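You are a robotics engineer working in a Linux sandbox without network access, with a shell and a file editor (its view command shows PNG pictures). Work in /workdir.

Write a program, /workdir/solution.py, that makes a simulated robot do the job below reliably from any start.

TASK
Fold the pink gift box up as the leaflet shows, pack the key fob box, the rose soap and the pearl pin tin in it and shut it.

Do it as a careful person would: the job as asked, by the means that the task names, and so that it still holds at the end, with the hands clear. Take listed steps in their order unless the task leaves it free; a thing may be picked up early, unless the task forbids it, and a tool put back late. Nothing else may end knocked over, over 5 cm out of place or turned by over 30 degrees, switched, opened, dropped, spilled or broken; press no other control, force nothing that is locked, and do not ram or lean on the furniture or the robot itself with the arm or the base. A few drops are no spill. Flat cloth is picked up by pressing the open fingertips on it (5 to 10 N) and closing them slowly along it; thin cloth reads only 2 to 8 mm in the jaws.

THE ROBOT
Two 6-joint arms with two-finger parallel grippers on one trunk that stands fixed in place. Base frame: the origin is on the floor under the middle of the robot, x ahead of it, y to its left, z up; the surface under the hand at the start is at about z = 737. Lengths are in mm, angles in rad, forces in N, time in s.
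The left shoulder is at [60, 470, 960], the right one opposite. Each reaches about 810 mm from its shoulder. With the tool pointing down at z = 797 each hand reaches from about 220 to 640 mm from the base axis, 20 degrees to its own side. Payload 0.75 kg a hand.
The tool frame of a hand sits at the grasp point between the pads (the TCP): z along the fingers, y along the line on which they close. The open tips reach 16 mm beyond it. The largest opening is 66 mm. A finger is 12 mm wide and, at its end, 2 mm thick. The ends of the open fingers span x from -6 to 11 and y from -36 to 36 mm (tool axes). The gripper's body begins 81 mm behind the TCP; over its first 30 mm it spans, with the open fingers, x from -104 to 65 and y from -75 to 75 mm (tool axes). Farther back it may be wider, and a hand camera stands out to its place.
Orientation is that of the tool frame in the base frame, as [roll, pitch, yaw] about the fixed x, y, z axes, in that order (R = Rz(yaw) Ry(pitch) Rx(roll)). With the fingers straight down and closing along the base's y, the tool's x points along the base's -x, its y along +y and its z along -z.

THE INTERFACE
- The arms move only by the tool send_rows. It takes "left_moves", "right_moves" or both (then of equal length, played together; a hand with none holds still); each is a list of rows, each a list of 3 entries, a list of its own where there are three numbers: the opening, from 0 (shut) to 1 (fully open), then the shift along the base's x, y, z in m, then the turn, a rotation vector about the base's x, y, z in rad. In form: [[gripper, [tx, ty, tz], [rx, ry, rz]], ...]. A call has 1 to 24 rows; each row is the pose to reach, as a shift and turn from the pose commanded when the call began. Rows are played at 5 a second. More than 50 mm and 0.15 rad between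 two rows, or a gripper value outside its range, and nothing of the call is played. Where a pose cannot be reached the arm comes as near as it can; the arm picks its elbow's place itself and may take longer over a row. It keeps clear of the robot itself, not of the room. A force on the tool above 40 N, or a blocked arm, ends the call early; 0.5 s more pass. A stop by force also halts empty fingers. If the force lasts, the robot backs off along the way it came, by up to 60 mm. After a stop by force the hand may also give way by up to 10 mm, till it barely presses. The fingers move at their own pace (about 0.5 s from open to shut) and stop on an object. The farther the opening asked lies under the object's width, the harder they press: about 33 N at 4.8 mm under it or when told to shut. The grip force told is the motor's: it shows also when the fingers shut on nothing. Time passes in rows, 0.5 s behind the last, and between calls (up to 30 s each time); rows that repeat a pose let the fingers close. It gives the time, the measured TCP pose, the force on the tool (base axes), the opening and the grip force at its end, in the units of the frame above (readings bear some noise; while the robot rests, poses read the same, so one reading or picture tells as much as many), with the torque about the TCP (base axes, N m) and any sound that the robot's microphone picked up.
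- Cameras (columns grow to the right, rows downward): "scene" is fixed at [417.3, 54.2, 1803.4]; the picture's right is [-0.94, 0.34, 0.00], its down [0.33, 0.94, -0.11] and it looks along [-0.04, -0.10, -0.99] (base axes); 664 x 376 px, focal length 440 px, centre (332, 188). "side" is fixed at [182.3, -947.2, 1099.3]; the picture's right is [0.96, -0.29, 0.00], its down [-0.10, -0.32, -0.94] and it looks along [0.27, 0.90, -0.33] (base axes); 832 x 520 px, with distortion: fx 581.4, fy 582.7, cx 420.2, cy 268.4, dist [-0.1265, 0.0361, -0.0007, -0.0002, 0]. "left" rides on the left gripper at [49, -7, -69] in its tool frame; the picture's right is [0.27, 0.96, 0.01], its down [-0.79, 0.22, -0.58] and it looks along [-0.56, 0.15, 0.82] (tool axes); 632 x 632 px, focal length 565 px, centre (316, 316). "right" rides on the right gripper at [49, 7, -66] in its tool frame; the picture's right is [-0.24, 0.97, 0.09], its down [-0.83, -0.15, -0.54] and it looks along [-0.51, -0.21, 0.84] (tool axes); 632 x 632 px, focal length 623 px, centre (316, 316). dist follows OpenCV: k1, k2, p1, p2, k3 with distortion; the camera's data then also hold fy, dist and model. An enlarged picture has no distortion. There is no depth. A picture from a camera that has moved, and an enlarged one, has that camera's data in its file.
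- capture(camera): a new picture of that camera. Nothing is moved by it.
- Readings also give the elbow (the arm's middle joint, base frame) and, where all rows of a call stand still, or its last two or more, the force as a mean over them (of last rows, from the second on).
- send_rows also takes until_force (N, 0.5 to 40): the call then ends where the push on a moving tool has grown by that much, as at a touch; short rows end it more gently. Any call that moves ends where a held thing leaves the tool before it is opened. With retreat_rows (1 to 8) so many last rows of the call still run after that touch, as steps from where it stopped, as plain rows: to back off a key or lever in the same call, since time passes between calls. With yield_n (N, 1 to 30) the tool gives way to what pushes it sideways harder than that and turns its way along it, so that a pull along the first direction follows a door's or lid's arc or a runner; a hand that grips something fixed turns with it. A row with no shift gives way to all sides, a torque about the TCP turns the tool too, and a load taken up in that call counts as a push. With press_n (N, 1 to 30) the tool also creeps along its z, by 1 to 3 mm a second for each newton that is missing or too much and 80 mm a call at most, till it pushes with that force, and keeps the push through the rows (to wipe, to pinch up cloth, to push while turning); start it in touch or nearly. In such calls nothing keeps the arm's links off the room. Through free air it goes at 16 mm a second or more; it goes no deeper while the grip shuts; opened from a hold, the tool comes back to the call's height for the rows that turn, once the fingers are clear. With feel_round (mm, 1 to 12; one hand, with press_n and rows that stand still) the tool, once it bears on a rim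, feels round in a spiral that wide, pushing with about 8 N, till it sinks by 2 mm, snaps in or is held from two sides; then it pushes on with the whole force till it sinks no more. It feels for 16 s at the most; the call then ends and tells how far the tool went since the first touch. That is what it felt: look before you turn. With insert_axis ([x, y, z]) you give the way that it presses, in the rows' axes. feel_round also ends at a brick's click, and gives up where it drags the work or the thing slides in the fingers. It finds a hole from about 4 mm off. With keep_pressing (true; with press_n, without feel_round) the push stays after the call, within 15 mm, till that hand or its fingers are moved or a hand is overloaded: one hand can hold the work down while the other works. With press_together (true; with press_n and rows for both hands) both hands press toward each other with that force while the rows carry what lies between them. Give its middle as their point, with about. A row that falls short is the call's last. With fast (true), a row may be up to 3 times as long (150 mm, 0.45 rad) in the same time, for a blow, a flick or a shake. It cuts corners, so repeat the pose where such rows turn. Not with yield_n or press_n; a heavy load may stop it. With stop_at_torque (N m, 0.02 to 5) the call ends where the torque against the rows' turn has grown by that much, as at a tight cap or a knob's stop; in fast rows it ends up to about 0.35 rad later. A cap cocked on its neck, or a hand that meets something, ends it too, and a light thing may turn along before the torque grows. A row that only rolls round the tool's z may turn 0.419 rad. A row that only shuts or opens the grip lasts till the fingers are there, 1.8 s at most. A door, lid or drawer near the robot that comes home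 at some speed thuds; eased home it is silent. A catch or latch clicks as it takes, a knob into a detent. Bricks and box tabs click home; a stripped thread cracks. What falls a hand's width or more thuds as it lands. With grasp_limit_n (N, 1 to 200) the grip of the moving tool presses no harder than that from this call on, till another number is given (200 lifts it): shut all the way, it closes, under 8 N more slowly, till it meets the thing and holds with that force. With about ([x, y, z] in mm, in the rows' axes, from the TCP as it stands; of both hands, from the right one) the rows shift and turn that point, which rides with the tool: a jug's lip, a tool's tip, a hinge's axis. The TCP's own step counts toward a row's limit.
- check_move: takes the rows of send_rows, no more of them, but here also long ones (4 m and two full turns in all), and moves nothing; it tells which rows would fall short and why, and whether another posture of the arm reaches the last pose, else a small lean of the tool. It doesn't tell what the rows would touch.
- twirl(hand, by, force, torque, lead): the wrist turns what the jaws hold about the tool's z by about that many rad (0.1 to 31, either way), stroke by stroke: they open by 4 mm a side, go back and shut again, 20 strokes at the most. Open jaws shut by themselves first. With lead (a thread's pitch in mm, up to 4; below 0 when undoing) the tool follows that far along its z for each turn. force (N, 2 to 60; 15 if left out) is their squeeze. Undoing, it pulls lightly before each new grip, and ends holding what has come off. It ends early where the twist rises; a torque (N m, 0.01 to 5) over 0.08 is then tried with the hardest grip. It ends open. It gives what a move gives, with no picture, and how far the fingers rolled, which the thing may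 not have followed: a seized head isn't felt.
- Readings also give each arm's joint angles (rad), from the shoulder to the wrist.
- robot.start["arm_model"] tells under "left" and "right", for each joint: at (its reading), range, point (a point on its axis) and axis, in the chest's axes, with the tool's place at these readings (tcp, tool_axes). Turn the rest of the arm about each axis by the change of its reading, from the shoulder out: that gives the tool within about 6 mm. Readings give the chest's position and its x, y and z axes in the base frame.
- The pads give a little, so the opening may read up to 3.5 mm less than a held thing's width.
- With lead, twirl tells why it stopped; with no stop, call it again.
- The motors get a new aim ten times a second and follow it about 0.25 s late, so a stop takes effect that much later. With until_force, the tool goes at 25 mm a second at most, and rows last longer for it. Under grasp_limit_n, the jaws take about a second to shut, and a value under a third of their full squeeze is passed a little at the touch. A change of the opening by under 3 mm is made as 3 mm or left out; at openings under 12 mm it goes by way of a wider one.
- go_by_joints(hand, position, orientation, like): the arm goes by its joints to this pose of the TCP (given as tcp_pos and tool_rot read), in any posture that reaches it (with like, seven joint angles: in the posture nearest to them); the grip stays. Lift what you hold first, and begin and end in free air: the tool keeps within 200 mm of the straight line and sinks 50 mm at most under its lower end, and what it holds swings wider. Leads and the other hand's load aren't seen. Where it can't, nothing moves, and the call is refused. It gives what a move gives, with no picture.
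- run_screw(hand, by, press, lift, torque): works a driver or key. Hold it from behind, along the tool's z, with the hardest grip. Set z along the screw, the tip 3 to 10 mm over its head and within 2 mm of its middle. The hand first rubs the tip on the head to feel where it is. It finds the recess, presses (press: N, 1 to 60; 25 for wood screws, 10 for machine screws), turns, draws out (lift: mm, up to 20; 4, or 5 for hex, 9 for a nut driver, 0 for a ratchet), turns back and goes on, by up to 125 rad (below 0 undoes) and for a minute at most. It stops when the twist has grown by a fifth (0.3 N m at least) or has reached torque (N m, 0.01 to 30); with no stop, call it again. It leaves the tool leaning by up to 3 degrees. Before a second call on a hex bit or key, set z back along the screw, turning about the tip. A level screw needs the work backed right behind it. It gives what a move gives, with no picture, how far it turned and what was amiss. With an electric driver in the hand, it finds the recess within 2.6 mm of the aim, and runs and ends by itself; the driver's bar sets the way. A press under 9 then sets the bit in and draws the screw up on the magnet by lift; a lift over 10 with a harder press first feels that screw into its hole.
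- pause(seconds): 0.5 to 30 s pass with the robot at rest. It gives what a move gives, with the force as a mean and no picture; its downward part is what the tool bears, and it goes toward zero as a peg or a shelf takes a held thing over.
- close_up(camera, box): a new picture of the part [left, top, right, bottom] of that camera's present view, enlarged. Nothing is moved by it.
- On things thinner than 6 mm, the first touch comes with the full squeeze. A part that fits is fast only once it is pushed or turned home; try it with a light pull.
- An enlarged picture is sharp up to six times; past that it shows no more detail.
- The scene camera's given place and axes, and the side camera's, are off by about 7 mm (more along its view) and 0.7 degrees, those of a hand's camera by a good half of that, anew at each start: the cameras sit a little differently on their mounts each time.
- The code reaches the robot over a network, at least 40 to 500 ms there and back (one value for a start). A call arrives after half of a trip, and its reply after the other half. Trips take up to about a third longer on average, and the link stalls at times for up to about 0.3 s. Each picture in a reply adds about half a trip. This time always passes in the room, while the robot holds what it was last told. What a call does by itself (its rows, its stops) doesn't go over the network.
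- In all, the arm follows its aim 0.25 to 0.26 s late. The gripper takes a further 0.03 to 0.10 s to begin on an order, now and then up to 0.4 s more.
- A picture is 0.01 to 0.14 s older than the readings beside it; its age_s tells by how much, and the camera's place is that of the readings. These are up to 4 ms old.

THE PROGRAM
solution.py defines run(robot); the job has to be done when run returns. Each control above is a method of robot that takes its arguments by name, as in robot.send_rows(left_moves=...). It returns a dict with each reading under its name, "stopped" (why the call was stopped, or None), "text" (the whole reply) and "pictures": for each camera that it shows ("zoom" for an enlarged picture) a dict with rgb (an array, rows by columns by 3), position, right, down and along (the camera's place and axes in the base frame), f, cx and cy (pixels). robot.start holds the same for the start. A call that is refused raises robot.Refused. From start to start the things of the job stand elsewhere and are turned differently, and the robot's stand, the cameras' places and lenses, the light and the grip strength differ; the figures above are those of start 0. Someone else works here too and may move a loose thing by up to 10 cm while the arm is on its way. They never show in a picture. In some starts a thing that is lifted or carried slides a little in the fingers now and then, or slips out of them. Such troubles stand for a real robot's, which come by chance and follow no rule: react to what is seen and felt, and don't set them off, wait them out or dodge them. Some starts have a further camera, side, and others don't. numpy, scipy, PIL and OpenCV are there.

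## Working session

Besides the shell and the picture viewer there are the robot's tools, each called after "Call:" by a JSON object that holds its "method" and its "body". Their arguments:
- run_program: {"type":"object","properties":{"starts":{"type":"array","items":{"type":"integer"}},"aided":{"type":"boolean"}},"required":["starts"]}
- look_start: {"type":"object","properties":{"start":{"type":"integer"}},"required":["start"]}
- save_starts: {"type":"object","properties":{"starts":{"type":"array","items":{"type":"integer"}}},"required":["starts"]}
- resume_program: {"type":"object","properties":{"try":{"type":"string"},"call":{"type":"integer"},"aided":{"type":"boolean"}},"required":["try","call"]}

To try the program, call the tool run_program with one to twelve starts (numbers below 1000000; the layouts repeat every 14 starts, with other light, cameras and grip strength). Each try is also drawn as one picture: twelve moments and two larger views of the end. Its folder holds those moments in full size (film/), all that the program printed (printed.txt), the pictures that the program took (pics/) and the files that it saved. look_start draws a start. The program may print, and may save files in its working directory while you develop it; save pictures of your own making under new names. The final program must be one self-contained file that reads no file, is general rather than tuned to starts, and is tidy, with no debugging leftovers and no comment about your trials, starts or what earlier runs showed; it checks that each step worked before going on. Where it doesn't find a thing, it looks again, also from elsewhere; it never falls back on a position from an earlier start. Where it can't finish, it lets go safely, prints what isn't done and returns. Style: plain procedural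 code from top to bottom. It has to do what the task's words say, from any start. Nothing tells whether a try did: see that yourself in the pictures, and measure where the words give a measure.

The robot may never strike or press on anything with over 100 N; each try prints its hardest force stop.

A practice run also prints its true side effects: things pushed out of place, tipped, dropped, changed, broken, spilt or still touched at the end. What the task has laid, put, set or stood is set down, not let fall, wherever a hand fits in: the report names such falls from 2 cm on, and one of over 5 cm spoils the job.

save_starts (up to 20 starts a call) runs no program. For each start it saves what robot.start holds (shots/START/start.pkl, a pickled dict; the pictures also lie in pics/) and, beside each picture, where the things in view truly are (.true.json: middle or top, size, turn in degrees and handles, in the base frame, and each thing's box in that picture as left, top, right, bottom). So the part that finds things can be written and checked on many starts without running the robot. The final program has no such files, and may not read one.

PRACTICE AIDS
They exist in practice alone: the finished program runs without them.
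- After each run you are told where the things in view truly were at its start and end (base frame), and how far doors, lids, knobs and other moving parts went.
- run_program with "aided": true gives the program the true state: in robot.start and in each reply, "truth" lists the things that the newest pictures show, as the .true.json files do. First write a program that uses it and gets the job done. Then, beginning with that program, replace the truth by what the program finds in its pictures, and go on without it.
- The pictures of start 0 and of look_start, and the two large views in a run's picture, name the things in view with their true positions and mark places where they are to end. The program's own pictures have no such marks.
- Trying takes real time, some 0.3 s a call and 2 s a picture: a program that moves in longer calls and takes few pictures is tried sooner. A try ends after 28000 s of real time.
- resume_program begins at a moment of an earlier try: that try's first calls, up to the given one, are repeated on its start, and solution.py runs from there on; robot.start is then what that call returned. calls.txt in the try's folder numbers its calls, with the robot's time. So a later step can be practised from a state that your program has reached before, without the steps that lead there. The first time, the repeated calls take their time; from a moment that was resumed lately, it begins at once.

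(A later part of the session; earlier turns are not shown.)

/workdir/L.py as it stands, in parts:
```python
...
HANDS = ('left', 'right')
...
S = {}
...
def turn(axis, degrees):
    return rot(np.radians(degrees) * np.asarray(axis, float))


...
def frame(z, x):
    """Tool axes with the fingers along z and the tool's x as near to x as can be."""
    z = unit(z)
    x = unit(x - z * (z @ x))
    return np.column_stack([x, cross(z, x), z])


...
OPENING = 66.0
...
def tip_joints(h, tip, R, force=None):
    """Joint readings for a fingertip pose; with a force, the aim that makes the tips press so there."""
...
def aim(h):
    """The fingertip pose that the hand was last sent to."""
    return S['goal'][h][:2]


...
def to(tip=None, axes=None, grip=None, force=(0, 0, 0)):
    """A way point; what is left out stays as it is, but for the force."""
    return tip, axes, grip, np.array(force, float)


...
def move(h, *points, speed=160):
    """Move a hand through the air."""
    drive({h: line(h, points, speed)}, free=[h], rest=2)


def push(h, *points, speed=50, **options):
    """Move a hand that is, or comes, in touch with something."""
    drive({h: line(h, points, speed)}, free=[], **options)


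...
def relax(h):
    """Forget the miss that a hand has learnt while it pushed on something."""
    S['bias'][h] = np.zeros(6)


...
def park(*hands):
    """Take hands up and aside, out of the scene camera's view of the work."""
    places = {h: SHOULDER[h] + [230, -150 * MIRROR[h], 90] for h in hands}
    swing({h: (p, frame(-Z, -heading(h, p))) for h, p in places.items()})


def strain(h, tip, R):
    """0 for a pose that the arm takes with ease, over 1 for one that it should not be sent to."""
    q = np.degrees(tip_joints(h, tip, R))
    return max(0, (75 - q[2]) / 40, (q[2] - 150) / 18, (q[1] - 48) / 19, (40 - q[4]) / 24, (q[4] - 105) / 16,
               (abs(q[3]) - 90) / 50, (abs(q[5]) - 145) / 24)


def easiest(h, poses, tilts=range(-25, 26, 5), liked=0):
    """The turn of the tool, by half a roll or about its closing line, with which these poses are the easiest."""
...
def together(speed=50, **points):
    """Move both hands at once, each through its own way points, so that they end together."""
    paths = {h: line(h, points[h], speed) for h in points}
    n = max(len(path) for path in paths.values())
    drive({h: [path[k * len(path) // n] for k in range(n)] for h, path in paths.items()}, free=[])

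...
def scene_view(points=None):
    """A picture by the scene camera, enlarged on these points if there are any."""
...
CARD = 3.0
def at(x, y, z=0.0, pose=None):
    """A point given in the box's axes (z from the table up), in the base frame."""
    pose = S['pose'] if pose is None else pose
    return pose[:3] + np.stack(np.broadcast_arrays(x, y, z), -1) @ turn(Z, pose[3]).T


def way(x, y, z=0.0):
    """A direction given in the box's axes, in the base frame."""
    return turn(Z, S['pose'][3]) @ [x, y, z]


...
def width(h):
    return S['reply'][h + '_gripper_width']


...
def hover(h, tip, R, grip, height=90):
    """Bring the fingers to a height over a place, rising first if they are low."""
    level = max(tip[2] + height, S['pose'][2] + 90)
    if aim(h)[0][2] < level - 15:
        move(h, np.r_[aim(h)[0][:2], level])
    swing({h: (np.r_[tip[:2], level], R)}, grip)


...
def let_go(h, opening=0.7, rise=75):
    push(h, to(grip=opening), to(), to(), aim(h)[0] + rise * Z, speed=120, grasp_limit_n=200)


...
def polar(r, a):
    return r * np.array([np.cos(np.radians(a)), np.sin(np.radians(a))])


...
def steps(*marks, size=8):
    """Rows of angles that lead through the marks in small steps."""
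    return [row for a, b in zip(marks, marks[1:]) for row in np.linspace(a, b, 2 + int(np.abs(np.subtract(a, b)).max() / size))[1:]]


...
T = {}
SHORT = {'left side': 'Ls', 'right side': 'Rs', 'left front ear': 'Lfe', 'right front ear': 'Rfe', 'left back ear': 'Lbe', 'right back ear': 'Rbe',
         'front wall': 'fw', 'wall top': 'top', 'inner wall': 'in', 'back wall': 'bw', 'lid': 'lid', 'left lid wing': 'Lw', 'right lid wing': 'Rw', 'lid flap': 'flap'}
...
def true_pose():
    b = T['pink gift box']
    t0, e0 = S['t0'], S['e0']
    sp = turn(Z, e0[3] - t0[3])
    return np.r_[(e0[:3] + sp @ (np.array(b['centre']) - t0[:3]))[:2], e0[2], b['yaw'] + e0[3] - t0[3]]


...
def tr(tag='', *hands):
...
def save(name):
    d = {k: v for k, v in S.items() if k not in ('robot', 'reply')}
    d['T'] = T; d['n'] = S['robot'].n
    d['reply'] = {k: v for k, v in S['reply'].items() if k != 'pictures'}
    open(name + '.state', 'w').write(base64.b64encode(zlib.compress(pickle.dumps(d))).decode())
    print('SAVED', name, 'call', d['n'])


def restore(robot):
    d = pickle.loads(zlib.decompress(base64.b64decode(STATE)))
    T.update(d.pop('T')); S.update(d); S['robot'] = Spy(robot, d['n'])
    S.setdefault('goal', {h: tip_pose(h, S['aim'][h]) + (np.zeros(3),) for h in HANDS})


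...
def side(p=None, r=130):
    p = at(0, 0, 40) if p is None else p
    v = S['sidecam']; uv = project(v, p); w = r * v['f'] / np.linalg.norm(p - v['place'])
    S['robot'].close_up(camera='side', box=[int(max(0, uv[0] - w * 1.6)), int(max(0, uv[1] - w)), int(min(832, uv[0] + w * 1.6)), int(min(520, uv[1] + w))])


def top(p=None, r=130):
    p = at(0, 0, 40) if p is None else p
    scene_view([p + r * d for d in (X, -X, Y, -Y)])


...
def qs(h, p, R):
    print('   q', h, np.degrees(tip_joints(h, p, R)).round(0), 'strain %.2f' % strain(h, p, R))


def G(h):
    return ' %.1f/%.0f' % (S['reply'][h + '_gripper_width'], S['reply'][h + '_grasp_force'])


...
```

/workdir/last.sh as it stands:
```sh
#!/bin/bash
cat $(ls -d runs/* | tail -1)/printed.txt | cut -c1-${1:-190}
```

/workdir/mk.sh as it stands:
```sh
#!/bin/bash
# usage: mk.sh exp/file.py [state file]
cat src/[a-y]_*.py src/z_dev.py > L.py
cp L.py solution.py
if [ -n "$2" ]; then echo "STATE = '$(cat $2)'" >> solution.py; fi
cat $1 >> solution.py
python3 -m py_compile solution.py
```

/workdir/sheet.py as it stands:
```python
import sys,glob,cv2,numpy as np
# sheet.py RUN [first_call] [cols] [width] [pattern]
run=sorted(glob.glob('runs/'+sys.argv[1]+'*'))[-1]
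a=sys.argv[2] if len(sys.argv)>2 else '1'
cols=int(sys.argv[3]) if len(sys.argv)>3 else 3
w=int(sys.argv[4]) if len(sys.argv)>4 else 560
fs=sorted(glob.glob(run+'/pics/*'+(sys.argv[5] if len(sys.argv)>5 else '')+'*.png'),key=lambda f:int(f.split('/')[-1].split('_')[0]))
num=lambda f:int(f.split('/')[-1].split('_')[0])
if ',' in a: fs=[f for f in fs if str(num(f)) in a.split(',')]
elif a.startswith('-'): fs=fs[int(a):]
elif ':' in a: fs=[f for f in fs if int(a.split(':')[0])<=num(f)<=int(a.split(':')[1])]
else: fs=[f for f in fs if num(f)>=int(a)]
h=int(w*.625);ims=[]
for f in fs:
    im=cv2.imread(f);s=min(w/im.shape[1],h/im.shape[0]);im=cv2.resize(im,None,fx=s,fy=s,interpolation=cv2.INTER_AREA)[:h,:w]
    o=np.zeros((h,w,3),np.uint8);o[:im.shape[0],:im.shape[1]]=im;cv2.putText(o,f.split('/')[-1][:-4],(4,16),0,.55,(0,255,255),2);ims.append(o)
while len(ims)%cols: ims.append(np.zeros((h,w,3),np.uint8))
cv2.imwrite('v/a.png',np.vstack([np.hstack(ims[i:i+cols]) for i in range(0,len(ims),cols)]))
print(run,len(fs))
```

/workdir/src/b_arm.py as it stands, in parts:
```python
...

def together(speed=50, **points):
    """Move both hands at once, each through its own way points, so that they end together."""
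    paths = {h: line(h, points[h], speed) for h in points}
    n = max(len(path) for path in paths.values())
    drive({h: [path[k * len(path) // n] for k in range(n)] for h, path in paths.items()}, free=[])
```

View /workdir/v/scenes.png

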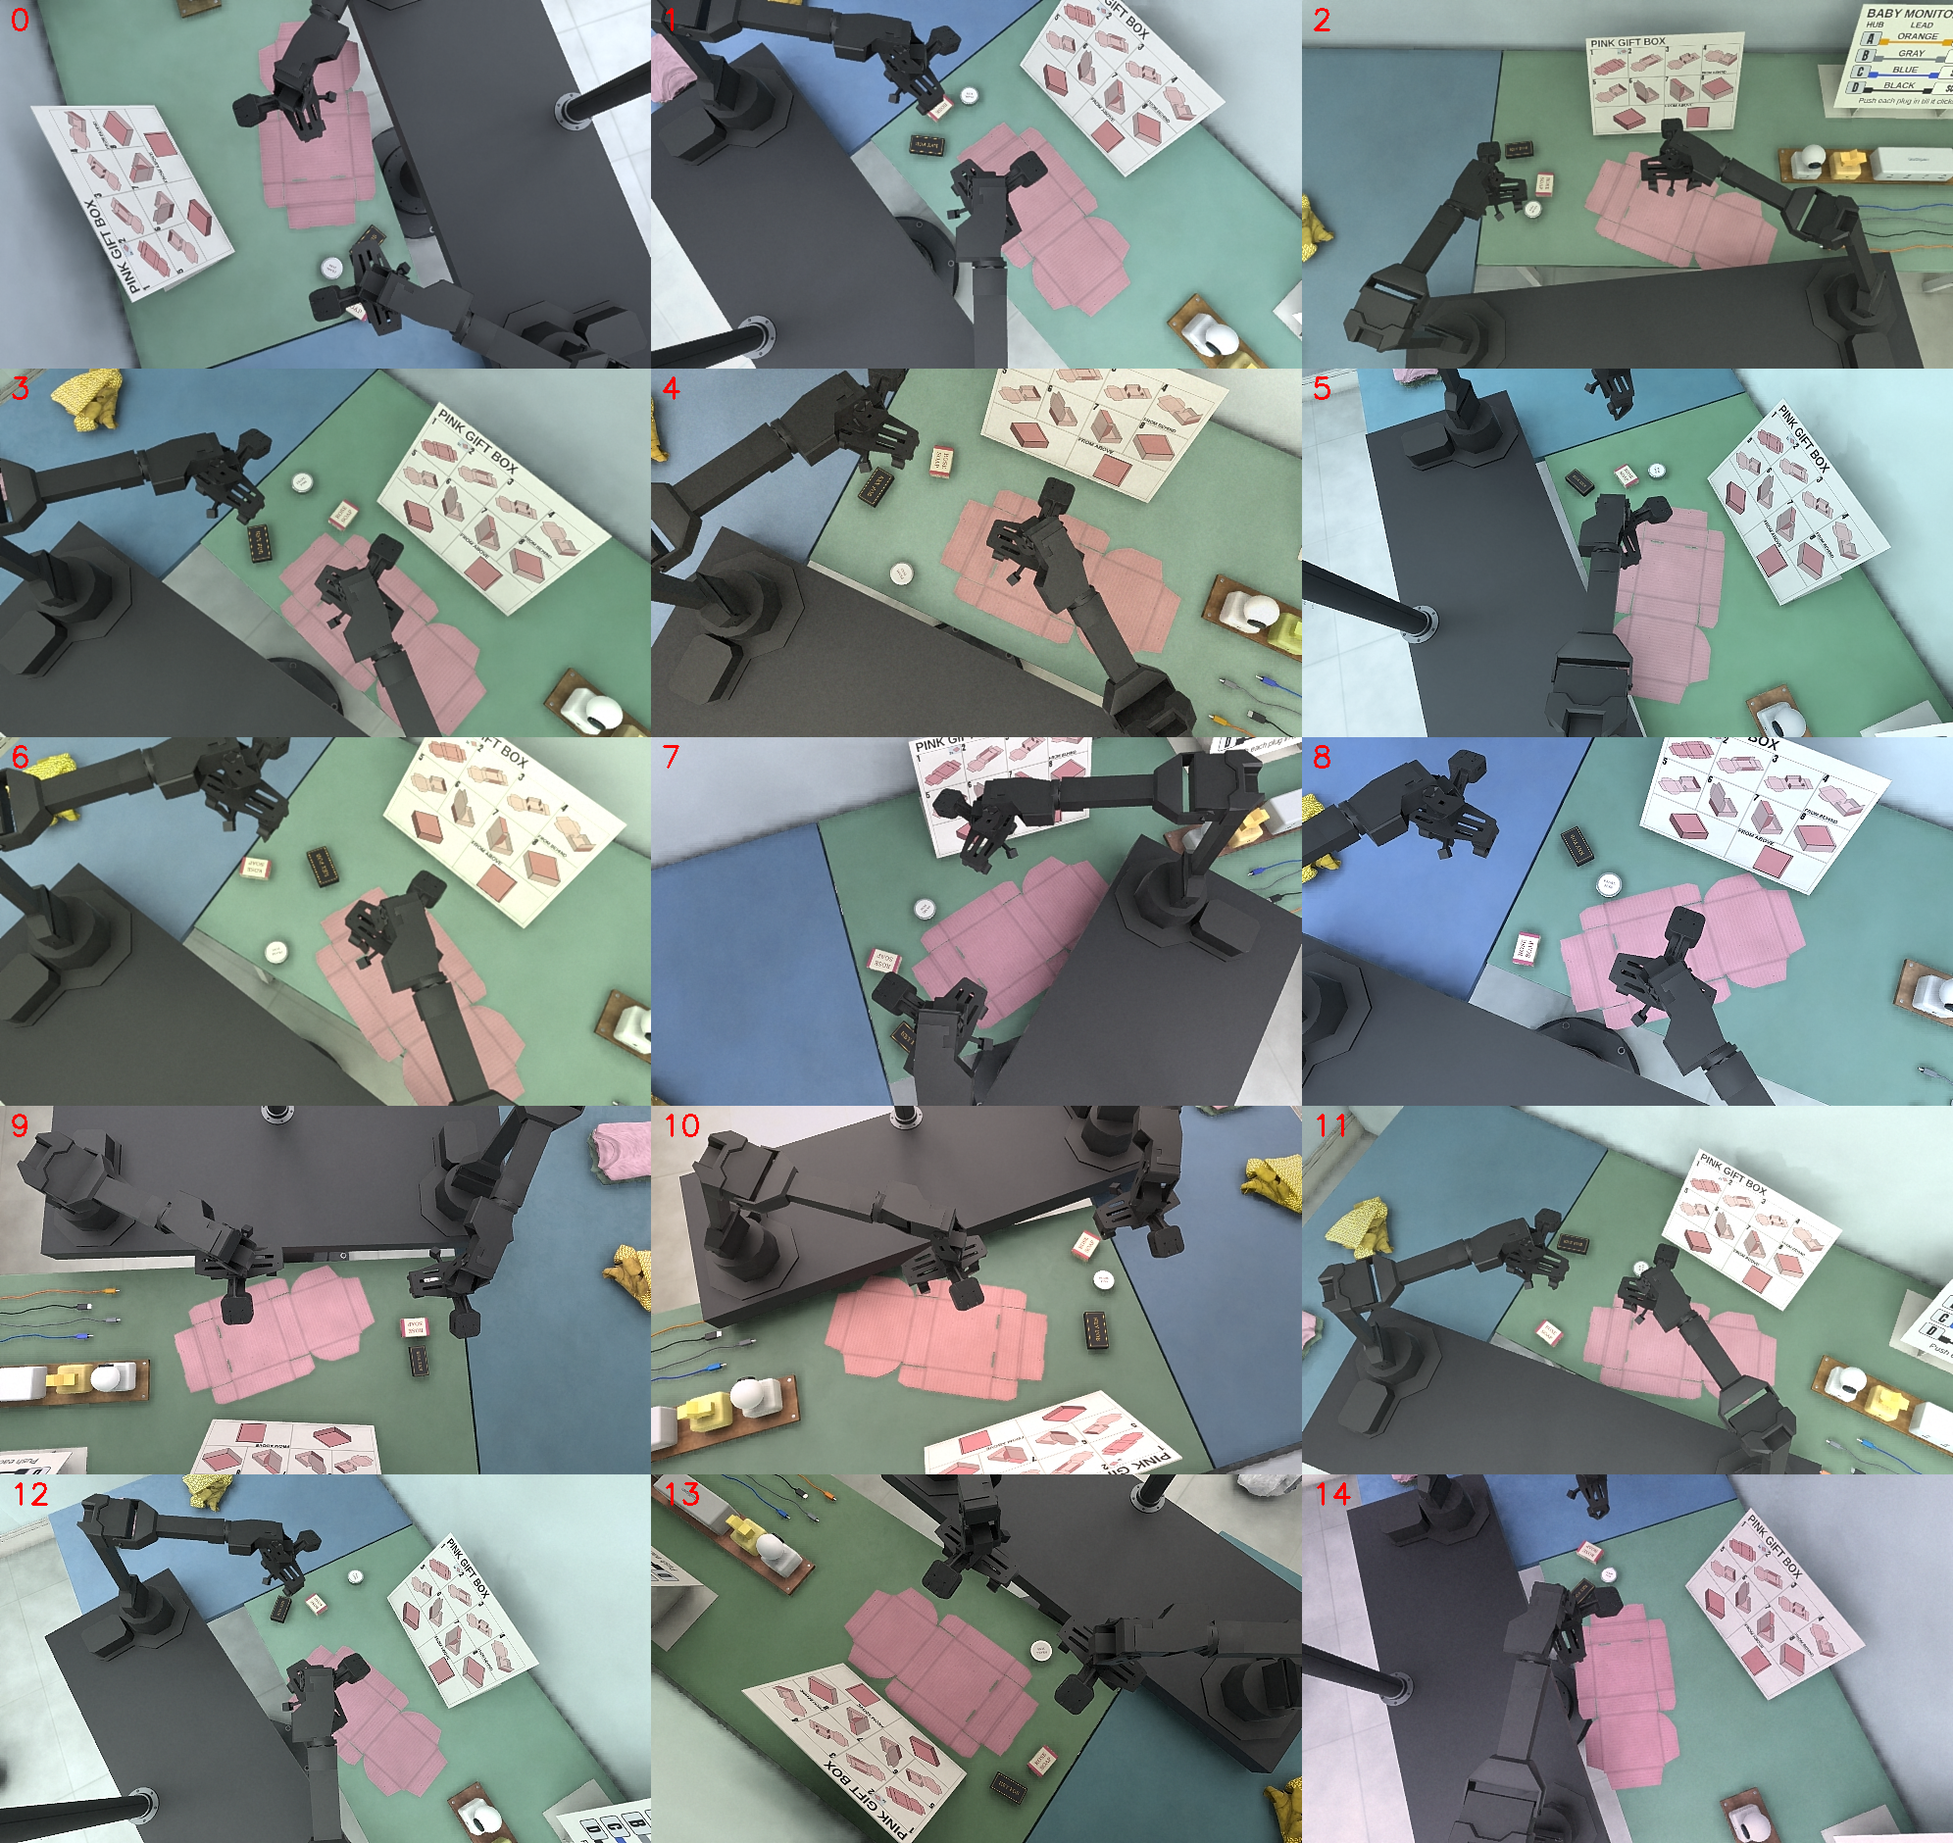

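```bash
cd /workdir && cat > src/h_pack.py <<'E'
# ---------------------------------------------------------------- moving the gifts

# For each gift: its place in the box (toward the robot, toward the lid) and the ways it may lie there.
PLACES = {'key fob box': (34, 4, (90, 270)), 'rose soap': (-36, -24, (0, 180)), 'pearl pin tin': (-32, 40, (90, 270))}


def near_side():
    """Sign of the box's x on the side toward the robot."""
    return -np.sign(way(1, 0)[0])


def grip_axes(yaw):
    """Axes of upright fingers that close across a thing which lies along this yaw."""
    return frame(-Z, turn(Z, yaw) @ X)


def plan_carry(gift, place, yaws):
    """The hand and its axes, at the gift and at its new place, that strain the least."""
    choices = []
    for h in HANDS:
        for first in np.arange(0, 180, 15) if gift['round'] else [gift['yaw']]:
            for last in yaws:
                poses = [(p + z * Z, grip_axes(yaw)) for p, yaw in ((gift['place'], first), (place, last)) for z in (5, 95)]
                for change in [turn(Y, tilt) @ turn(Z, roll) for tilt in range(-40, 41, 10) for roll in (0, 180)]:
                    worst = max(strain(h, p, R @ change) for p, R in poses)
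                    rolled = max(abs(tip_joints(h, p, R @ change)[5]) for p, R in poses[::2])
                    choices.append((2 * worst**2 + abs(change[0, 2]) + rolled / 10, worst, h, poses[0][1] @ change, poses[2][1] @ change))
    return min(choices, key=lambda c: c[0])[1:]


def carry(gift, place, yaws):
    _, h, first, last = plan_carry(gift, place, yaws)
    lift = (4 + 5 * abs(first[2, 0])) * Z
    hover(h, gift['place'] + lift, first, 1)
    move(h, gift['place'] + lift + 25 * Z)
    move(h, gift['place'] + lift, speed=60)
    push(h, to(grip=0), rest=6, grasp_limit_n=14)
    held = width(h)
    tr('held' + G(h), h)  # DEV
    hover(h, place + lift, last, 0)
    move(h, place + lift + 35 * Z)
    move(h, place + lift + 8 * Z, speed=60)
    push(h, place + lift - Z, to(force=-2 * Z), speed=30)
    tr('down' + G(h), h)  # DEV
    push(h, to(grip=min(1, (held + 9) / OPENING)), to(), to(), place + 95 * Z, speed=100, grasp_limit_n=200)
    park(h)

E
cat > src/i_shut.py <<'E'
# ---------------------------------------------------------------- shutting

def leaning(degrees):
    """Axes of fingers that close along the box and lean toward the lid's side by so much."""
    return frame(-way(0, *polar(1, 90 - degrees)), way(1, 0))


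def on_lid(back, lid, s):
    return [81.7, 1.5] + polar(52.9, back) + polar(s, back + lid) + polar(2.5, back + lid - 90)


def on_flap(gape, flap, r=28):
    return [81.7, 54.4] + polar(152.6, 180 - gape) + polar(r, 180 - gape + flap) + polar(2.5, 90 - gape + flap)


def shut_lid(front, rear, back, lid, flap):
    def behind(back, lid, lean, gap, away=0):
        return at(0, *on_lid(back, lid, 45) + polar(gap / 2, -lean) + [away, 0]), leaning(lean), gap / OPENING
    poses = [behind(back, lid, 45, 30, 45)] + [behind(*row) for row in steps((back, lid, 45, 30), (70, 33, 45, 50), (88, 45, 42, 64), (90, 65, 35, 52))]
    poses += [behind(90, 68, 33, 51), behind(90, 76, 26, 49)]
    change = easiest(rear, [p[:2] for p in poses])
    path = [to(p, R @ change, grip) for p, R, grip in poses]
    for p in path[::3]: qs(rear, *p[:2])  # DEV
    stop = at(0, -85, 32)
    change = easiest(front, [(stop, leaning(45)), (at(0, -85, 120), leaning(28)), (at(0, -55, 56), leaning(10))])
    for p in [(stop, leaning(45) @ change), (at(0, -85, 120), leaning(28) @ change)]: qs(front, *p)  # DEV
    hover(front, at(0, -100, 32), leaning(45) @ change, 0, height=60)
    move(front, at(0, -100, 32), stop)
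    hover(rear, path[0][0] + way(0, 45), *path[0][1:3], height=160)
    move(rear, path[0][0] + way(0, 45, 80), path[0])
    side(at(0, 60, 90), 170); tr('behind', rear)  # DEV
    push(rear, *path[1:7], speed=80)
    side(at(0, 60, 90), 170); tr('half', rear)  # DEV
    push(rear, *path[7:-2], speed=60)
    side(at(0, 0, 70), 150); tr('over', rear, front)  # DEV
    above = at(0, *on_flap(25, flap))
    move(front, at(0, -130, 45), to(at(0, -135, 130), leaning(28) @ change), above + 25 * Z)
    side(at(0, 0, 70), 150); tr('above', rear, front); save('above')  # DEV
    push(front, *[at(0, *on_flap(*row)) for row in steps((27, flap), (24, flap + 8), (22.5, 104))], speed=40)
    side(at(0, 0, 70), 150); tr('folded', rear, front)  # DEV
    move(front, to())
    tr('servo', rear, front)  # DEV
    together(25, **{front: [at(0, *on_flap(*row)) for row in ((19, 104), (13.5, 100))], rear: path[-2:]})
    side(at(0, 0, 70), 150); tr('tucked', rear, front)  # DEV
    relax(front)
    move(front, at(0, -90, 75), to(at(0, -85, 115), leaning(10) @ change), at(0, -52, 110))
    side(at(0, 0, 70), 150); tr('released', rear, front)  # DEV
    push(front, at(0, -55, 56), to(force=-10 * Z), speed=30, rest=5)
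    side(at(0, 0, 70), 150); tr('pressed', rear, front)  # DEV
    together(100, **{front: [at(0, -70, 130)], rear: [aim(rear)[0] + way(0, 30, 70)]})

E
cat > exp/e31.py <<'E'
def true_gift(name):
    t = T[name]; t0, e0 = S['t0'], S['e0']
    p = e0[:3] + turn(Z, e0[3] - t0[3]) @ (np.array(t['centre']) - t0[:3])
    return dict(place=np.r_[p[:2], e0[2]], yaw=t['yaw'] + e0[3] - t0[3], round='tin' in name)

def run(robot):
    restore(robot)
    for k in ('left back ear', 'left side', 'left front ear', 'right side', 'right front ear', 'front wall', 'wall top', 'inner wall'): SHORT.pop(k)
    push('left', to(), aim('left')[0] + [5, 50, 0], speed=100)
    let_go('left', 0.5); park('left')
    scene_view(); S['pose'] = true_pose()
    for name, (x, y, yaws) in PLACES.items():
        carry(true_gift(name), at(x * near_side(), y, CARD), S['pose'][3] + np.array(yaws))
    top(r=200); S['pose'] = true_pose(); tr('packed'); save('packed')
    shut_lid('left', 'right', T['back wall']['now'], T['lid']['now'], T['lid flap']['now'])
    park(*HANDS)
    S['robot'].pause(seconds=10)
    side(at(0, 0, 70), 150); top(); tr('end')
E
./mk.sh exp/e31.py runs/062_start4/flap.state
```

```text
(no output)
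```

Call:
{"method": "resume_program", "body": {"try": "062_start4", "call": 341, "aided": true}}

```text
start 4: the program crashed; ended at 938 s after 52 calls; force stops 0; side effects: order box lid is still touched; order box roll is still touched; order box right dust is still touched; picture: runs/063_start4/film.png
truly, at the start (base frame, mm): pink gift box middle [395.0, -13.0, 735.0], turned -179.0 degrees; key fob box middle [404.0, 385.0, 743.0], turned 174.0 degrees; pink gift box inside top [395.0, -15.0, 737.0], turned -179.0 degrees; rose soap middle [523.0, 276.0, 743.0], turned -164.0 degrees; pearl pin tin middle [251.0, 241.0, 743.0], turned 58.0 degrees; pink gift box right side middle [282.0, -16.0, 735.0], turned to -0.0 degrees (shut 90.0, open 0.0); pink gift box front wall middle [393.0, 95.0, 735.0], turned to -0.0 degrees (shut 90.0, open 0.0); pink gift box right front ear middle [280.0, 92.0, 735.0], turned to -0.0 degrees (shut 90.0, open 0.0); pink gift box wall top middle [392.0, 125.0, 735.0], turned to -0.0 degrees (shut 90.0, open 0.0); pink gift box back wall middle [397.0, -121.0, 735.0], turned to -0.0 degrees (shut 90.0, open 0.0); pink gift box inner wall middle [391.0, 154.0, 735.0], turned to -0.0 degrees (shut 90.0, open 0.0); pink gift box right back ear middle [284.0, -123.0, 735.0], turned to 0.0 degrees (shut 90.0, open 0.0); pink gift box left side middle [508.0, -11.0, 735.0], turned to -0.0 degrees (shut 90.0, open 0.0); pink gift box left front ear middle [506.0, 97.0, 735.0], turned to -0.0 degrees (shut 90.0, open 0.0); pink gift box left back ear middle [510.0, -118.0, 735.0], turned to 0.0 degrees (shut 90.0, open 0.0); pink gift box lid middle [399.0, -224.0, 735.0], turned to 0.0 degrees (shut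 90.0, open 0.0)
truly, at the end (base frame, mm): pink gift box middle [381.0, 22.0, 735.0], turned -168.0 degrees; key fob box middle [349.0, 11.0, 746.0], turned 102.0 degrees; pink gift box inside top [381.0, 21.0, 737.0], turned -168.0 degrees; rose soap middle [412.0, 54.0, 746.0], turned -167.0 degrees; pearl pin tin middle [422.0, -8.0, 746.0], turned 161.0 degrees; pink gift box wall top middle [365.0, 99.0, 789.0], turned to 77.4 degrees (shut 90.0, open 0.0); pink gift box inner wall middle [366.0, 95.0, 763.0], turned to 101.7 degrees (shut 90.0, open 0.0); pink gift box front wall middle [364.0, 102.0, 762.0], turned to 89.6 degrees (shut 90.0, open 0.0); pink gift box back wall middle [399.0, -63.0, 761.0], turned to 77.6 degrees (shut 90.0, open 0.0); pink gift box lid middle [396.0, -48.0, 861.0], turned to 28.1 degrees (shut 90.0, open 0.0); pink gift box right back ear middle [341.0, -67.0, 762.0], turned to 88.8 degrees (shut 90.0, open 0.0); pink gift box left lid wing middle [472.0, -11.0, 858.0], turned to 89.0 degrees (shut 90.0, open 0.0); pink gift box left side middle [466.0, 40.0, 762.0], turned to 89.2 degrees (shut 90.0, open 0.0); pink gift box right side middle [296.0, 5.0, 762.0], turned to 89.5 degrees (shut 90.0, open 0.0); pink gift box right lid wing middle [302.0, -50.0, 859.0], turned to 59.9 degrees (shut 90.0, open 0.0); pink gift box lid flap middle [387.0, -9.0, 944.0], turned to 48.7 degrees (shut 90.0, open 0.0)
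truly, parts that move: pink gift box right side turns from 90 (shut) to 0 (open) degrees: -0 at the start, -0 to 89.7 on the way, 89.5 at the end; pink gift box front wall turns from 90 (shut) to 0 (open) degrees: -0 at the start, -0 to 90.5 on the way, 89.6 at the end; pink gift box right front ear turns from 90 (shut) to 0 (open) degrees: -0 at the start, -0 to 90.2 on the way, 90 at the end; pink gift box wall top turns from 90 (shut) to 0 (open) degrees: -0 at the start, -0 to 79.9 on the way, 77.4 at the end; pink gift box back wall turns from 90 (shut) to 0 (open) degrees: -0 at the start, -0 to 87.5 on the way, 77.6 at the end; pink gift box inner wall turns from 90 (shut) to 0 (open) degrees: -0 at the start, -0 to 101.7 on the way, 101.7 at the end; pink gift box right back ear turns from 90 (shut) to 0 (open) degrees: 0 at the start, 0 to 89.5 on the way, 88.8 at the end; pink gift box left side turns from 90 (shut) to 0 (open) degrees: -0 at the start, -0 to 89.4 on the way, 89.2 at the end
[-0.  1.  6.]
[382] packed Rbe~84.8 bw~32.2 lid~26.0 Lw~89.0 Rw~95.2 flap~49.0 box[0. 0.] 0 t0
SAVED packed call 382
   q right [ 22.  28. 120.  69.  48. -34.] strain 0.00
   q right [ 32.  30. 112.  69.  46. -22.] strain 0.00
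   q right [ 36.  32. 106.  67.  44. -15.] strain 0.00
   q right [ 40.  35. 100.  59.  42.  -4.] strain 0.00
   q right [43. 37. 94. 47. 43. 11.] strain 0.00
   q left [ 68.  60.  61. -42.  91.  62.] strain 0.61
   q left [ 65.  39.  77. -36.  80.  63.] strain 0.00
[388] behind Rbe~84.8 bw=32.4 lid=27.2 Lw=89.0 Rw=95.2 flap=48.8 box[-6. 13.] -1 t0 | r [  2.6 209.3  57.6] e[2.6 1.4 1.6] F[3. 2. 3.]
   [389] the left wrist leant on something, up to 10 N
[390] half Rbe=88.4 bw=70.9 lid=33.9 Lw=89.0 Rw=77.4 flap~48.8 box[-15.   9.] 5 t0 | r [-22.2 118.6  74.9] e[-22.2  19.7  -1.3] F[ 2. 17.  8.]
   [391] the left wrist leant on something, up to 16 N
[392] over Rbe=89.5 bw=87.5 lid=19.1 Lw=89.0 Rw=53.8 flap~48.8 box[-25.   3.] 14 t0 | r [-50.  100.3  63.1] e[-50.   37.    2.3] F[-2. 21. 12.] | l [-10.2 -88.   52.6] e[-10.2  -3.   20.6] F[  5. -10.  18.]
   [393] the left wrist leant on something, up to 24 N
   [393] hardest press of base, trunk or arm so far: 37 N
   [393] stops so far: 1
   [393] stopped in row 2 (left hand): the arm was blocked (forearm on something outside); the commanded pose is now the measured one
Traceback (most recent call last):
  File "solution.py", line 1073, in run
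    shut_lid('left', 'right', T['back wall']['now'], T['lid']['now'], T['lid flap']['now'])
    ~~~~~~~~^^^^^^^^^^^^^^^^^^^^^^^^^^^^^^^^^^^^^^^^^^^^^^^^^^^^^^^^^^^^^^^^^^^^^^^^^^^^^^^
  File "solution.py", line 924, in shut_lid
    move(front, at(0, -130, 45), to(at(0, -135, 130), leaning(28) @ change), above + 25 * Z)
    ~~~~^^^^^^^^^^^^^^^^^^^^^^^^^^^^^^^^^^^^^^^^^^^^^^^^^^^^^^^^^^^^^^^^^^^^^^^^^^^^^^^^^^^^
  File "solution.py", line 212, in move
    drive({h: line(h, points, speed)}, free=[h], rest=2)
    ~~~~~^^^^^^^^^^^^^^^^^^^^^^^^^^^^^^^^^^^^^^^^^^^^^^^
  File "solution.py", line 183, in drive
    raise RuntimeError('a move was stopped: %s' % (stopped or 'out of reach'))
RuntimeError: a move was stopped: stopped in row 2 (left hand): the arm was blocked (forearm on something outside); the commanded pose is now the measured one
```

```bash
cd /workdir && ./last.sh | head -7; sed -i 's/(stop, leaning(45))/(stop, leaning(-45))/; s/leaning(45) @ change/leaning(-45) @ change/g; s/leaning(28)/leaning(-28)/g; s/leaning(10)/leaning(-10)/g' src/i_shut.py
cat > exp/e32.py <<'E'
def run(robot):
    restore(robot)
    for k in ('left back ear', 'left side', 'left front ear', 'right side', 'right front ear', 'front wall', 'wall top', 'inner wall'): SHORT.pop(k)
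    shut_lid('left', 'right', T['back wall']['now'], T['lid']['now'], T['lid flap']['now'])
    park(*HANDS)
    S['robot'].pause(seconds=10)
    side(at(0, 0, 70), 150); top(); tr('end')
E
./mk.sh exp/e32.py runs/063_start4/packed.state
```

```text
[349] held 43.0/12 Rbe~84.8 bw~32.3 lid~26.1 Lw~89.0 Rw~95.2 flap~49.0 box[0. 0.] 0 t0 | l [ -31.2 -367.7    2.3] e[ 2.  -0.4 -1.7] F[ 3. -1.  1.]
[354] down 43.0/12 Rbe=84.8 bw=32.3 lid=26.0 Lw=89.0 Rw=95.2 flap~49.0 box[-1.  2.] 0 t0 | l [32.7  4.3  8.9] e[-1.3  0.3  2.9] F[ 3. -4. 11.]
[361] held 45.5/12 Rbe=84.8 bw=32.3 lid~26.0 Lw=89.0 Rw~95.2 flap~49.0 box[-1.  2.] 0 t0 | l [-156.3 -263.4    3.4] e[-0.4 -0.8 -1.5] F[ 4. -2.  3.]
[366] down 45.5/11 Rbe=84.8 bw=32.2 lid=26.0 Lw=89.0 Rw=95.2 flap~49.0 box[-1.  1.] 0 t0 | l [-34.7 -26.    7.1] e[ 1.3 -2.   0.2] F[ 1. -2.  5.]
[373] held 50.8/11 Rbe=84.8 bw=32.2 lid=26.0 Lw~89.0 Rw=95.2 flap~49.0 box[-1.  1.] 0 t0 | l [ 113.1 -217.1    5. ] e[-1.6  1.1 -0.7] F[ 4. -3.  3.]
[378] down 50.8/12 Rbe=84.8 bw=32.2 lid=26.0 Lw=89.0 Rw=95.2 flap~49.0 box[-1.  1.] 0 t0 | l [-33.4  40.2   8. ] e[-1.4  0.2  0.3] F[-0.  1.  6.]
[382] packed Rbe~84.8 bw~32.2 lid~26.0 Lw~89.0 Rw~95.2 flap~49.0 box[0. 0.] 0 t0
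```

Call:
{"method": "resume_program", "body": {"try": "063_start4", "call": 382, "aided": true}}

```text
start 4: the program ran to its end; ended at 972 s after 25 calls; force stops 0; side effects: none; picture: runs/064_start4/film.png
truly, at the start (base frame, mm): pink gift box middle [395.0, -13.0, 735.0], turned -179.0 degrees; key fob box middle [404.0, 385.0, 743.0], turned 174.0 degrees; pink gift box inside top [395.0, -15.0, 737.0], turned -179.0 degrees; rose soap middle [523.0, 276.0, 743.0], turned -164.0 degrees; pearl pin tin middle [251.0, 241.0, 743.0], turned 58.0 degrees; pink gift box right side middle [282.0, -16.0, 735.0], turned to -0.0 degrees (shut 90.0, open 0.0); pink gift box front wall middle [393.0, 95.0, 735.0], turned to -0.0 degrees (shut 90.0, open 0.0); pink gift box right front ear middle [280.0, 92.0, 735.0], turned to -0.0 degrees (shut 90.0, open 0.0); pink gift box wall top middle [392.0, 125.0, 735.0], turned to -0.0 degrees (shut 90.0, open 0.0); pink gift box back wall middle [397.0, -121.0, 735.0], turned to -0.0 degrees (shut 90.0, open 0.0); pink gift box inner wall middle [391.0, 154.0, 735.0], turned to -0.0 degrees (shut 90.0, open 0.0); pink gift box right back ear middle [284.0, -123.0, 735.0], turned to 0.0 degrees (shut 90.0, open 0.0); pink gift box left side middle [508.0, -11.0, 735.0], turned to -0.0 degrees (shut 90.0, open 0.0); pink gift box left front ear middle [506.0, 97.0, 735.0], turned to -0.0 degrees (shut 90.0, open 0.0); pink gift box left back ear middle [510.0, -118.0, 735.0], turned to 0.0 degrees (shut 90.0, open 0.0); pink gift box lid middle [399.0, -224.0, 735.0], turned to 0.0 degrees (shut 90.0, open 0.0)
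truly, at the end (base frame, mm): pink gift box middle [360.0, 21.0, 735.0], turned 178.0 degrees; key fob box middle [324.0, 17.0, 746.0], turned 88.0 degrees; pink gift box inside top [359.0, 19.0, 737.0], turned 178.0 degrees; rose soap middle [396.0, 43.0, 746.0], turned 179.0 degrees; pearl pin tin middle [390.0, -22.0, 746.0], turned 147.0 degrees; grey plug middle [339.0, -504.0, 740.0], turned 1.0 degrees
truly, parts that move: pink gift box right side turns from 90 (shut) to 0 (open) degrees: -0 at the start, -0 to 89.6 on the way, 89.6 at the end; pink gift box front wall turns from 90 (shut) to 0 (open) degrees: -0 at the start, -0 to 90.5 on the way, 89.6 at the end; pink gift box right front ear turns from 90 (shut) to 0 (open) degrees: -0 at the start, -0 to 90 on the way, 89.6 at the end; pink gift box wall top turns from 90 (shut) to 0 (open) degrees: -0 at the start, -0 to 79.2 on the way, 77.6 at the end; pink gift box back wall turns from 90 (shut) to 0 (open) degrees: -0 at the start, -0 to 90.5 on the way, 84 at the end; pink gift box inner wall turns from 90 (shut) to 0 (open) degrees: -0 at the start, -0 to 101.5 on the way, 101.5 at the end; pink gift box right back ear turns from 90 (shut) to 0 (open) degrees: 0 at the start, 0 to 90 on the way, 89.2 at the end; pink gift box left side turns from 90 (shut) to 0 (open) degrees: -0 at the start, -0 to 89.3 on the way, 89 at the end
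   q right [ 22.  28. 120.  69.  48. -34.] strain 0.00
   q right [ 32.  30. 112.  69.  46. -22.] strain 0.00
   q right [ 36.  32. 106.  67.  44. -15.] strain 0.00
   q right [ 40.  35. 100.  59.  42.  -4.] strain 0.00
   q right [43. 37. 94. 47. 43. 11.] strain 0.00
   q left [ 35.  35. 113.  84.  37. -46.] strain 0.12
   q left [ 41.  21. 104.  33.  42.  11.] strain 0.00
[387] behind Rbe~84.8 bw=32.0 lid=25.8 Lw=89.0 Rw=95.2 flap=48.8 box[-1. -3.] -1 t0 | r [  3.8 209.7  57.4] e[3.8 1.8 1.4] F[3. 1. 2.]
[389] half Rbe=88.5 bw=72.8 lid=40.4 Lw=89.0 Rw=95.2 flap~48.8 box[-1. -3.] -1 t0 | r [-1.7 99.5 74.5] e[-1.7  0.6 -1.7] F[3. 4. 2.]
[391] over Rbe=90.0 bw=90.5 lid=61.9 Lw=89.0 Rw=95.2 flap=48.7 box[-1. -3.] -1 t0 | r [-3.2 63.8 61.2] e[-3.2  0.6  0.5] F[3. 3. 3.] | l [  2.8 -88.6  29.6] e[ 2.8 -3.6 -2.4] F[ 3. -2.  2.]
[393] above Rbe=90.0 bw=90.5 lid=62.1 Lw=89.0 Rw=95.2 flap=48.7 box[-1. -3.] -1 t0 | r [-3.2 63.7 61.2] e[-3.2  0.4  0.4] F[3. 4. 3.] | l [ -7.4 -81.7 134. ] e[-7.4  1.5 -0.7] F[ 5. -4.  1.]
SAVED above call 393
[395] folded Rbe=89.3 bw=85.8 lid=74.9 Lw=89.0 Rw=95.2 flap=80.4 box[-3.  1.] -1 t0 | r [-3.5 65.2 58.5] e[-3.5  1.9 -2.3] F[3. 5. 2.] | l [ -4.5 -72.5  85.3] e[-4.5 -6.6 -0.2] F[ 5. -7.  2.]
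[396] servo Rbe=89.3 bw=85.8 lid=74.9 Lw=89.0 Rw=95.2 flap=80.4 box[-3.  1.] -1 t0 | r [-3.5 65.2 58.5] e[-3.5  1.9 -2.3] F[3. 5. 2.] | l [ -4.6 -72.4  85.3] e[-4.6 -6.5 -0.2] F[ 5. -7.  2.]
[398] tucked Rbe=90.0 bw=90.5 lid=72.2 Lw=89.0 Rw~95.2 flap=89.6 box[-3.  3.] 0 t0 | r [-5.8 63.8 59.5] e[-5.8  3.1  2.5] F[6. 9. 8.] | l [ -4.8 -77.1  63.3] e[-4.8 -6.2  1.1] F[-1. -4.  5.]
[400] released Rbe=90.0 bw=90.5 lid=75.6 Lw=89.0 Rw=95.0 flap=50.6 box[-3.  3.] 0 t0 | r [-5.4 63.2 57.2] e[-5.4  2.5  0.2] F[2. 4. 3.] | l [ -3.4 -43.3 131.9] e[-3.4  8.7 21.9] F[ 3. -4.  0.]
[402] pressed Rbe=90.0 bw=90.5 lid=87.6 Lw=89.0 Rw=95.0 flap=14.3 box[-2.  2.] 0 t0 | r [-3.1 62.4 55.8] e[-3.1  1.8 -1.2] F[1. 3. 2.] | l [  0.3 -55.1  61.2] e[ 0.3 -0.1  5.2] F[-6.  6. 11.]
[407] end Rbe~89.2 bw~84.0 lid~65.6 Lw~89.0 Rw~95.0 flap~32.5 box[ 0. -3.] 0 t0
```

```bash
cd /workdir && python3 sheet.py 064 -8 3 500; python3 -c "
import cv2;im=cv2.imread('v/a.png');cv2.imwrite('v/a.png',im[:624])"
```

```text
runs/064_start4 8
```

View /workdir/v/a.png

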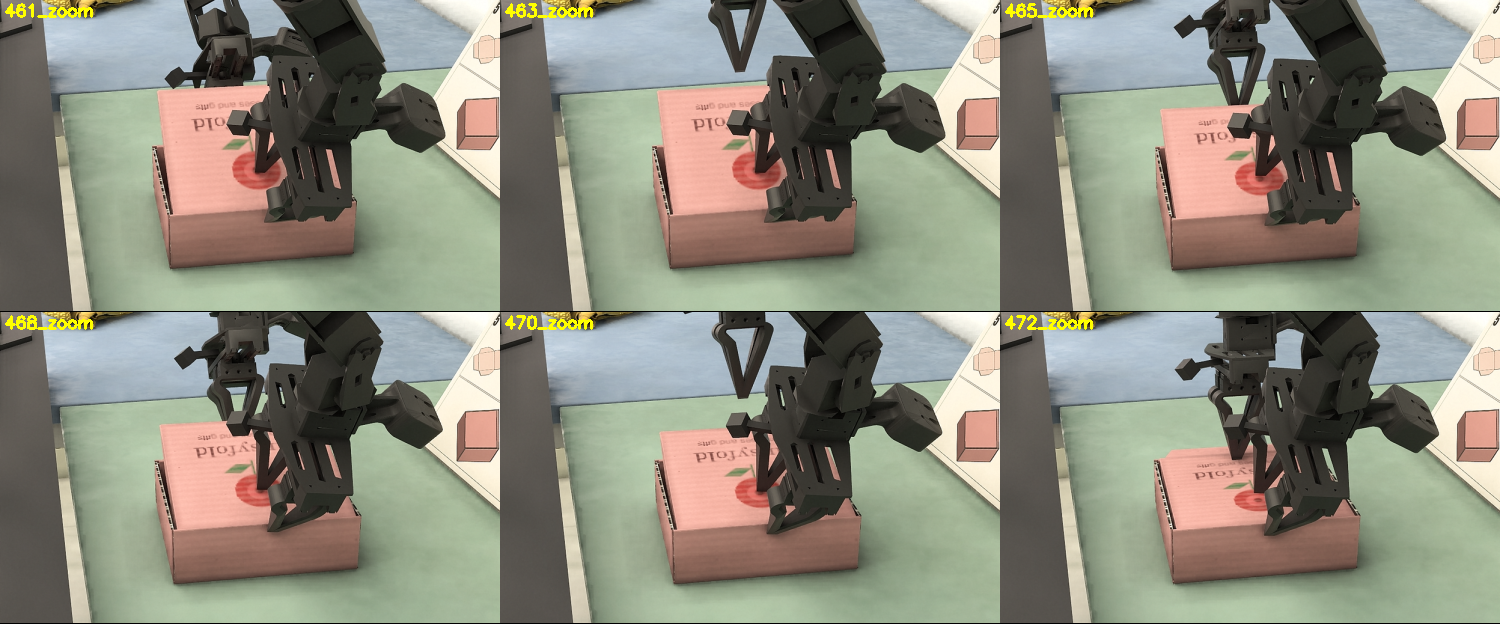

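```bash
cd /workdir && python3 - <<'E'
s=open('/workdir/src/b_arm.py').read()
s=s.replace("def together(speed=50, **points):","def together(speed=50, exact=(), **points):")
s=s.replace("for h, path in paths.items()}, free=[])","for h, path in paths.items()}, free=exact, rest=1 + bool(exact))")
open('/workdir/src/b_arm.py','w').write(s)
s=open('/workdir/src/i_shut.py').read()
i=s.index("    push(front, *[at(0, *on_flap(*row)) for row in steps((27"); j=s.index("    side(at(0, 0, 70), 150); tr('tucked'")
s=s[:i]+'''    move(front, above + 12 * Z)
    push(front, *[at(0, *on_flap(*row)) for row in steps((27, flap), (25, flap + 8), (24, 80))], speed=40)
    for angle in (92, 102, 106, 106):
        together(40, HANDS, **{front: [at(0, *on_flap(23.5, angle))], rear: [path[-3]]})
        side(at(0, 0, 70), 150); tr('folded', rear, front)  # DEV
    together(25, **{front: [at(0, *on_flap(*row)) for row in ((19, 106), (13.5, 102))], rear: path[-2:]})
'''+s[j:]
s=s.replace("    relax(front)\n","    relax(front)\n    relax(rear)\n")
s=s.replace("    move(front, at(0, -90, 75), to(at(0, -85, 115), leaning(-10) @ change), at(0, -52, 110))","    together(60, **{front: [at(0, -90, 70), to(at(0, -85, 115), leaning(-15) @ change), at(0, -52, 110)], rear: [to()]})")
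open('/workdir/src/i_shut.py','w').write(s)
E
./mk.sh exp/e32.py runs/063_start4/packed.state
```

```text
(no output)
```

Call:
{"method": "resume_program", "body": {"try": "063_start4", "call": 382, "aided": true}}

```text
start 4: the program ran to its end; ended at 979 s after 32 calls; force stops 0; side effects: none; picture: runs/065_start4/film.png
truly, at the start (base frame, mm): pink gift box middle [395.0, -13.0, 735.0], turned -179.0 degrees; key fob box middle [404.0, 385.0, 743.0], turned 174.0 degrees; pink gift box inside top [395.0, -15.0, 737.0], turned -179.0 degrees; rose soap middle [523.0, 276.0, 743.0], turned -164.0 degrees; pearl pin tin middle [251.0, 241.0, 743.0], turned 58.0 degrees; pink gift box right side middle [282.0, -16.0, 735.0], turned to -0.0 degrees (shut 90.0, open 0.0); pink gift box front wall middle [393.0, 95.0, 735.0], turned to -0.0 degrees (shut 90.0, open 0.0); pink gift box right front ear middle [280.0, 92.0, 735.0], turned to -0.0 degrees (shut 90.0, open 0.0); pink gift box wall top middle [392.0, 125.0, 735.0], turned to -0.0 degrees (shut 90.0, open 0.0); pink gift box back wall middle [397.0, -121.0, 735.0], turned to -0.0 degrees (shut 90.0, open 0.0); pink gift box inner wall middle [391.0, 154.0, 735.0], turned to -0.0 degrees (shut 90.0, open 0.0); pink gift box right back ear middle [284.0, -123.0, 735.0], turned to 0.0 degrees (shut 90.0, open 0.0); pink gift box left side middle [508.0, -11.0, 735.0], turned to -0.0 degrees (shut 90.0, open 0.0); pink gift box left front ear middle [506.0, 97.0, 735.0], turned to -0.0 degrees (shut 90.0, open 0.0); pink gift box left back ear middle [510.0, -118.0, 735.0], turned to 0.0 degrees (shut 90.0, open 0.0); pink gift box lid middle [399.0, -224.0, 735.0],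 turned to 0.0 degrees (shut 90.0, open 0.0)
truly, at the end (base frame, mm): pink gift box middle [359.0, 21.0, 735.0], turned 178.0 degrees; grey plug middle [339.0, -504.0, 740.0], turned 1.0 degrees
truly, parts that move: pink gift box right side turns from 90 (shut) to 0 (open) degrees: -0 at the start, -0 to 89.6 on the way, 89.6 at the end; pink gift box front wall turns from 90 (shut) to 0 (open) degrees: -0 at the start, -0 to 89.6 on the way, 89.6 at the end; pink gift box right front ear turns from 90 (shut) to 0 (open) degrees: -0 at the start, -0 to 89.6 on the way, 89.6 at the end; pink gift box wall top turns from 90 (shut) to 0 (open) degrees: -0 at the start, -0 to 77.6 on the way, 77.6 at the end; pink gift box back wall turns from 90 (shut) to 0 (open) degrees: -0 at the start, -0 to 90.5 on the way, 87.4 at the end; pink gift box inner wall turns from 90 (shut) to 0 (open) degrees: -0 at the start, -0 to 101.4 on the way, 101.4 at the end; pink gift box right back ear turns from 90 (shut) to 0 (open) degrees: 0 at the start, 0 to 90 on the way, 89.4 at the end; pink gift box left side turns from 90 (shut) to 0 (open) degrees: -0 at the start, -0 to 89 on the way, 89 at the end
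   q right [ 22.  28. 120.  69.  48. -34.] strain 0.00
   q right [ 32.  30. 112.  69.  46. -22.] strain 0.00
   q right [ 36.  32. 106.  67.  44. -15.] strain 0.00
   q right [ 40.  35. 100.  59.  42.  -4.] strain 0.00
   q right [43. 37. 94. 47. 43. 11.] strain 0.00
   q left [ 35.  35. 113.  84.  37. -46.] strain 0.12
   q left [ 41.  21. 104.  33.  42.  11.] strain 0.00
[387] behind Rbe~84.8 bw=32.0 lid=25.8 Lw=89.0 Rw=95.2 flap=48.8 box[-1. -4.] -1 t0 | r [  3.8 209.7  57.4] e[3.8 1.8 1.4] F[3. 1. 2.]
[389] half Rbe=88.5 bw=72.4 lid=40.1 Lw=89.0 Rw=95.2 flap~48.8 box[-1. -4.] -1 t0 | r [ -1.8 100.1  74. ] e[-1.8  1.2 -2.2] F[3. 4. 2.]
[391] over Rbe=90.0 bw=90.5 lid=61.8 Lw=89.0 Rw=95.2 flap=48.7 box[-1. -4.] -1 t0 | r [-3.2 63.9 61.1] e[-3.2  0.7  0.3] F[3. 3. 3.] | l [  3.5 -89.2  29.2] e[ 3.5 -4.2 -2.8] F[ 3. -2.  2.]
[393] above Rbe=90.0 bw=90.5 lid=61.9 Lw=89.0 Rw=95.2 flap=48.7 box[-1. -4.] -1 t0 | r [-3.2 63.8 61. ] e[-3.2  0.6  0.2] F[3. 4. 3.] | l [ -7.6 -81.6 134.1] e[-7.6  1.6 -0.7] F[ 5. -4.  1.]
SAVED above call 393
[397] folded Rbe=89.3 bw=85.7 lid=74.6 Lw=89.0 Rw=95.1 flap=70.0 box[-1. -1.] -1 t0 | r [-2.7 64.3 59.2] e[-2.7  1.1 -1.5] F[3. 3. 1.] | l [ -2.3 -76.4  89.3] e[-2.3 -5.6 -0.8] F[ 4. -6.  2.]
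[399] folded Rbe=89.3 bw=85.6 lid=73.9 Lw=89.0 Rw=95.1 flap=87.3 box[-2.  1.] -1 t0 | r [-2.9 65.8 59.1] e[-2.9  2.5 -1.6] F[4. 4. 2.] | l [ -3.1 -68.7  87.6] e[-3.1 -2.4 -0.7] F[ 4. -7.  3.]
[401] folded Rbe=89.3 bw=85.6 lid=73.8 Lw=89.0 Rw=95.1 flap=91.3 box[-2.  1.] -1 t0 | r [-2.9 65.6 59.3] e[-2.9  2.3 -1.4] F[-2.  3. -0.] | l [ -2.8 -67.4  87.1] e[-2.8 -3.  -0.7] F[ 4. -7.  3.]
[403] folded Rbe=89.3 bw=85.6 lid=73.4 Lw=89.0 Rw=95.1 flap=97.3 box[0. 0.] 0 t0 | r [-2.7 65.1 59.4] e[-2.7  1.8 -1.4] F[-2.  3.  1.] | l [ -1.2 -65.3  87.6] e[-1.2 -0.9 -0.2] F[ 3. -7.  3.]
[405] tucked Rbe=89.5 bw=87.9 lid=79.9 Lw=89.0 Rw=94.9 flap=103.3 box[3. 0.] 0 t0 | r [ 0.7 62.2 57.9] e[0.7 1.5 0.9] F[3. 8. 1.] | l [  3.6 -68.4  63.5] e[3.6 1.5 1.4] F[-1. -3.  4.]
[407] released Rbe=89.4 bw=86.2 lid=78.1 Lw=89.0 Rw=94.9 flap=92.7 box[ 1. -3.] 0 t0 | r [-0.8 61.4 59. ] e[-0.8  0.7  2. ] F[0. 2. 0.] | l [ -4.2 -42.4 131.2] e[-4.2  9.6 21.2] F[ 5. -4. -0.]
[409] pressed Rbe=89.4 bw=87.3 lid=88.6 Lw=89.0 Rw=94.6 flap=90.3 box[ 1. -3.] 0 t0 | r [ 0.1 60.7 59. ] e[0.1 0.1 2. ] F[ 1.  1. -1.] | l [  0.2 -52.1  66.3] e[ 0.2  2.9 10.3] F[-0.  1.  2.]
[414] end Rbe~89.4 bw~87.4 lid~88.8 Lw~89.0 Rw~94.6 flap~90.1 box[ 1. -3.] 0 t0
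```

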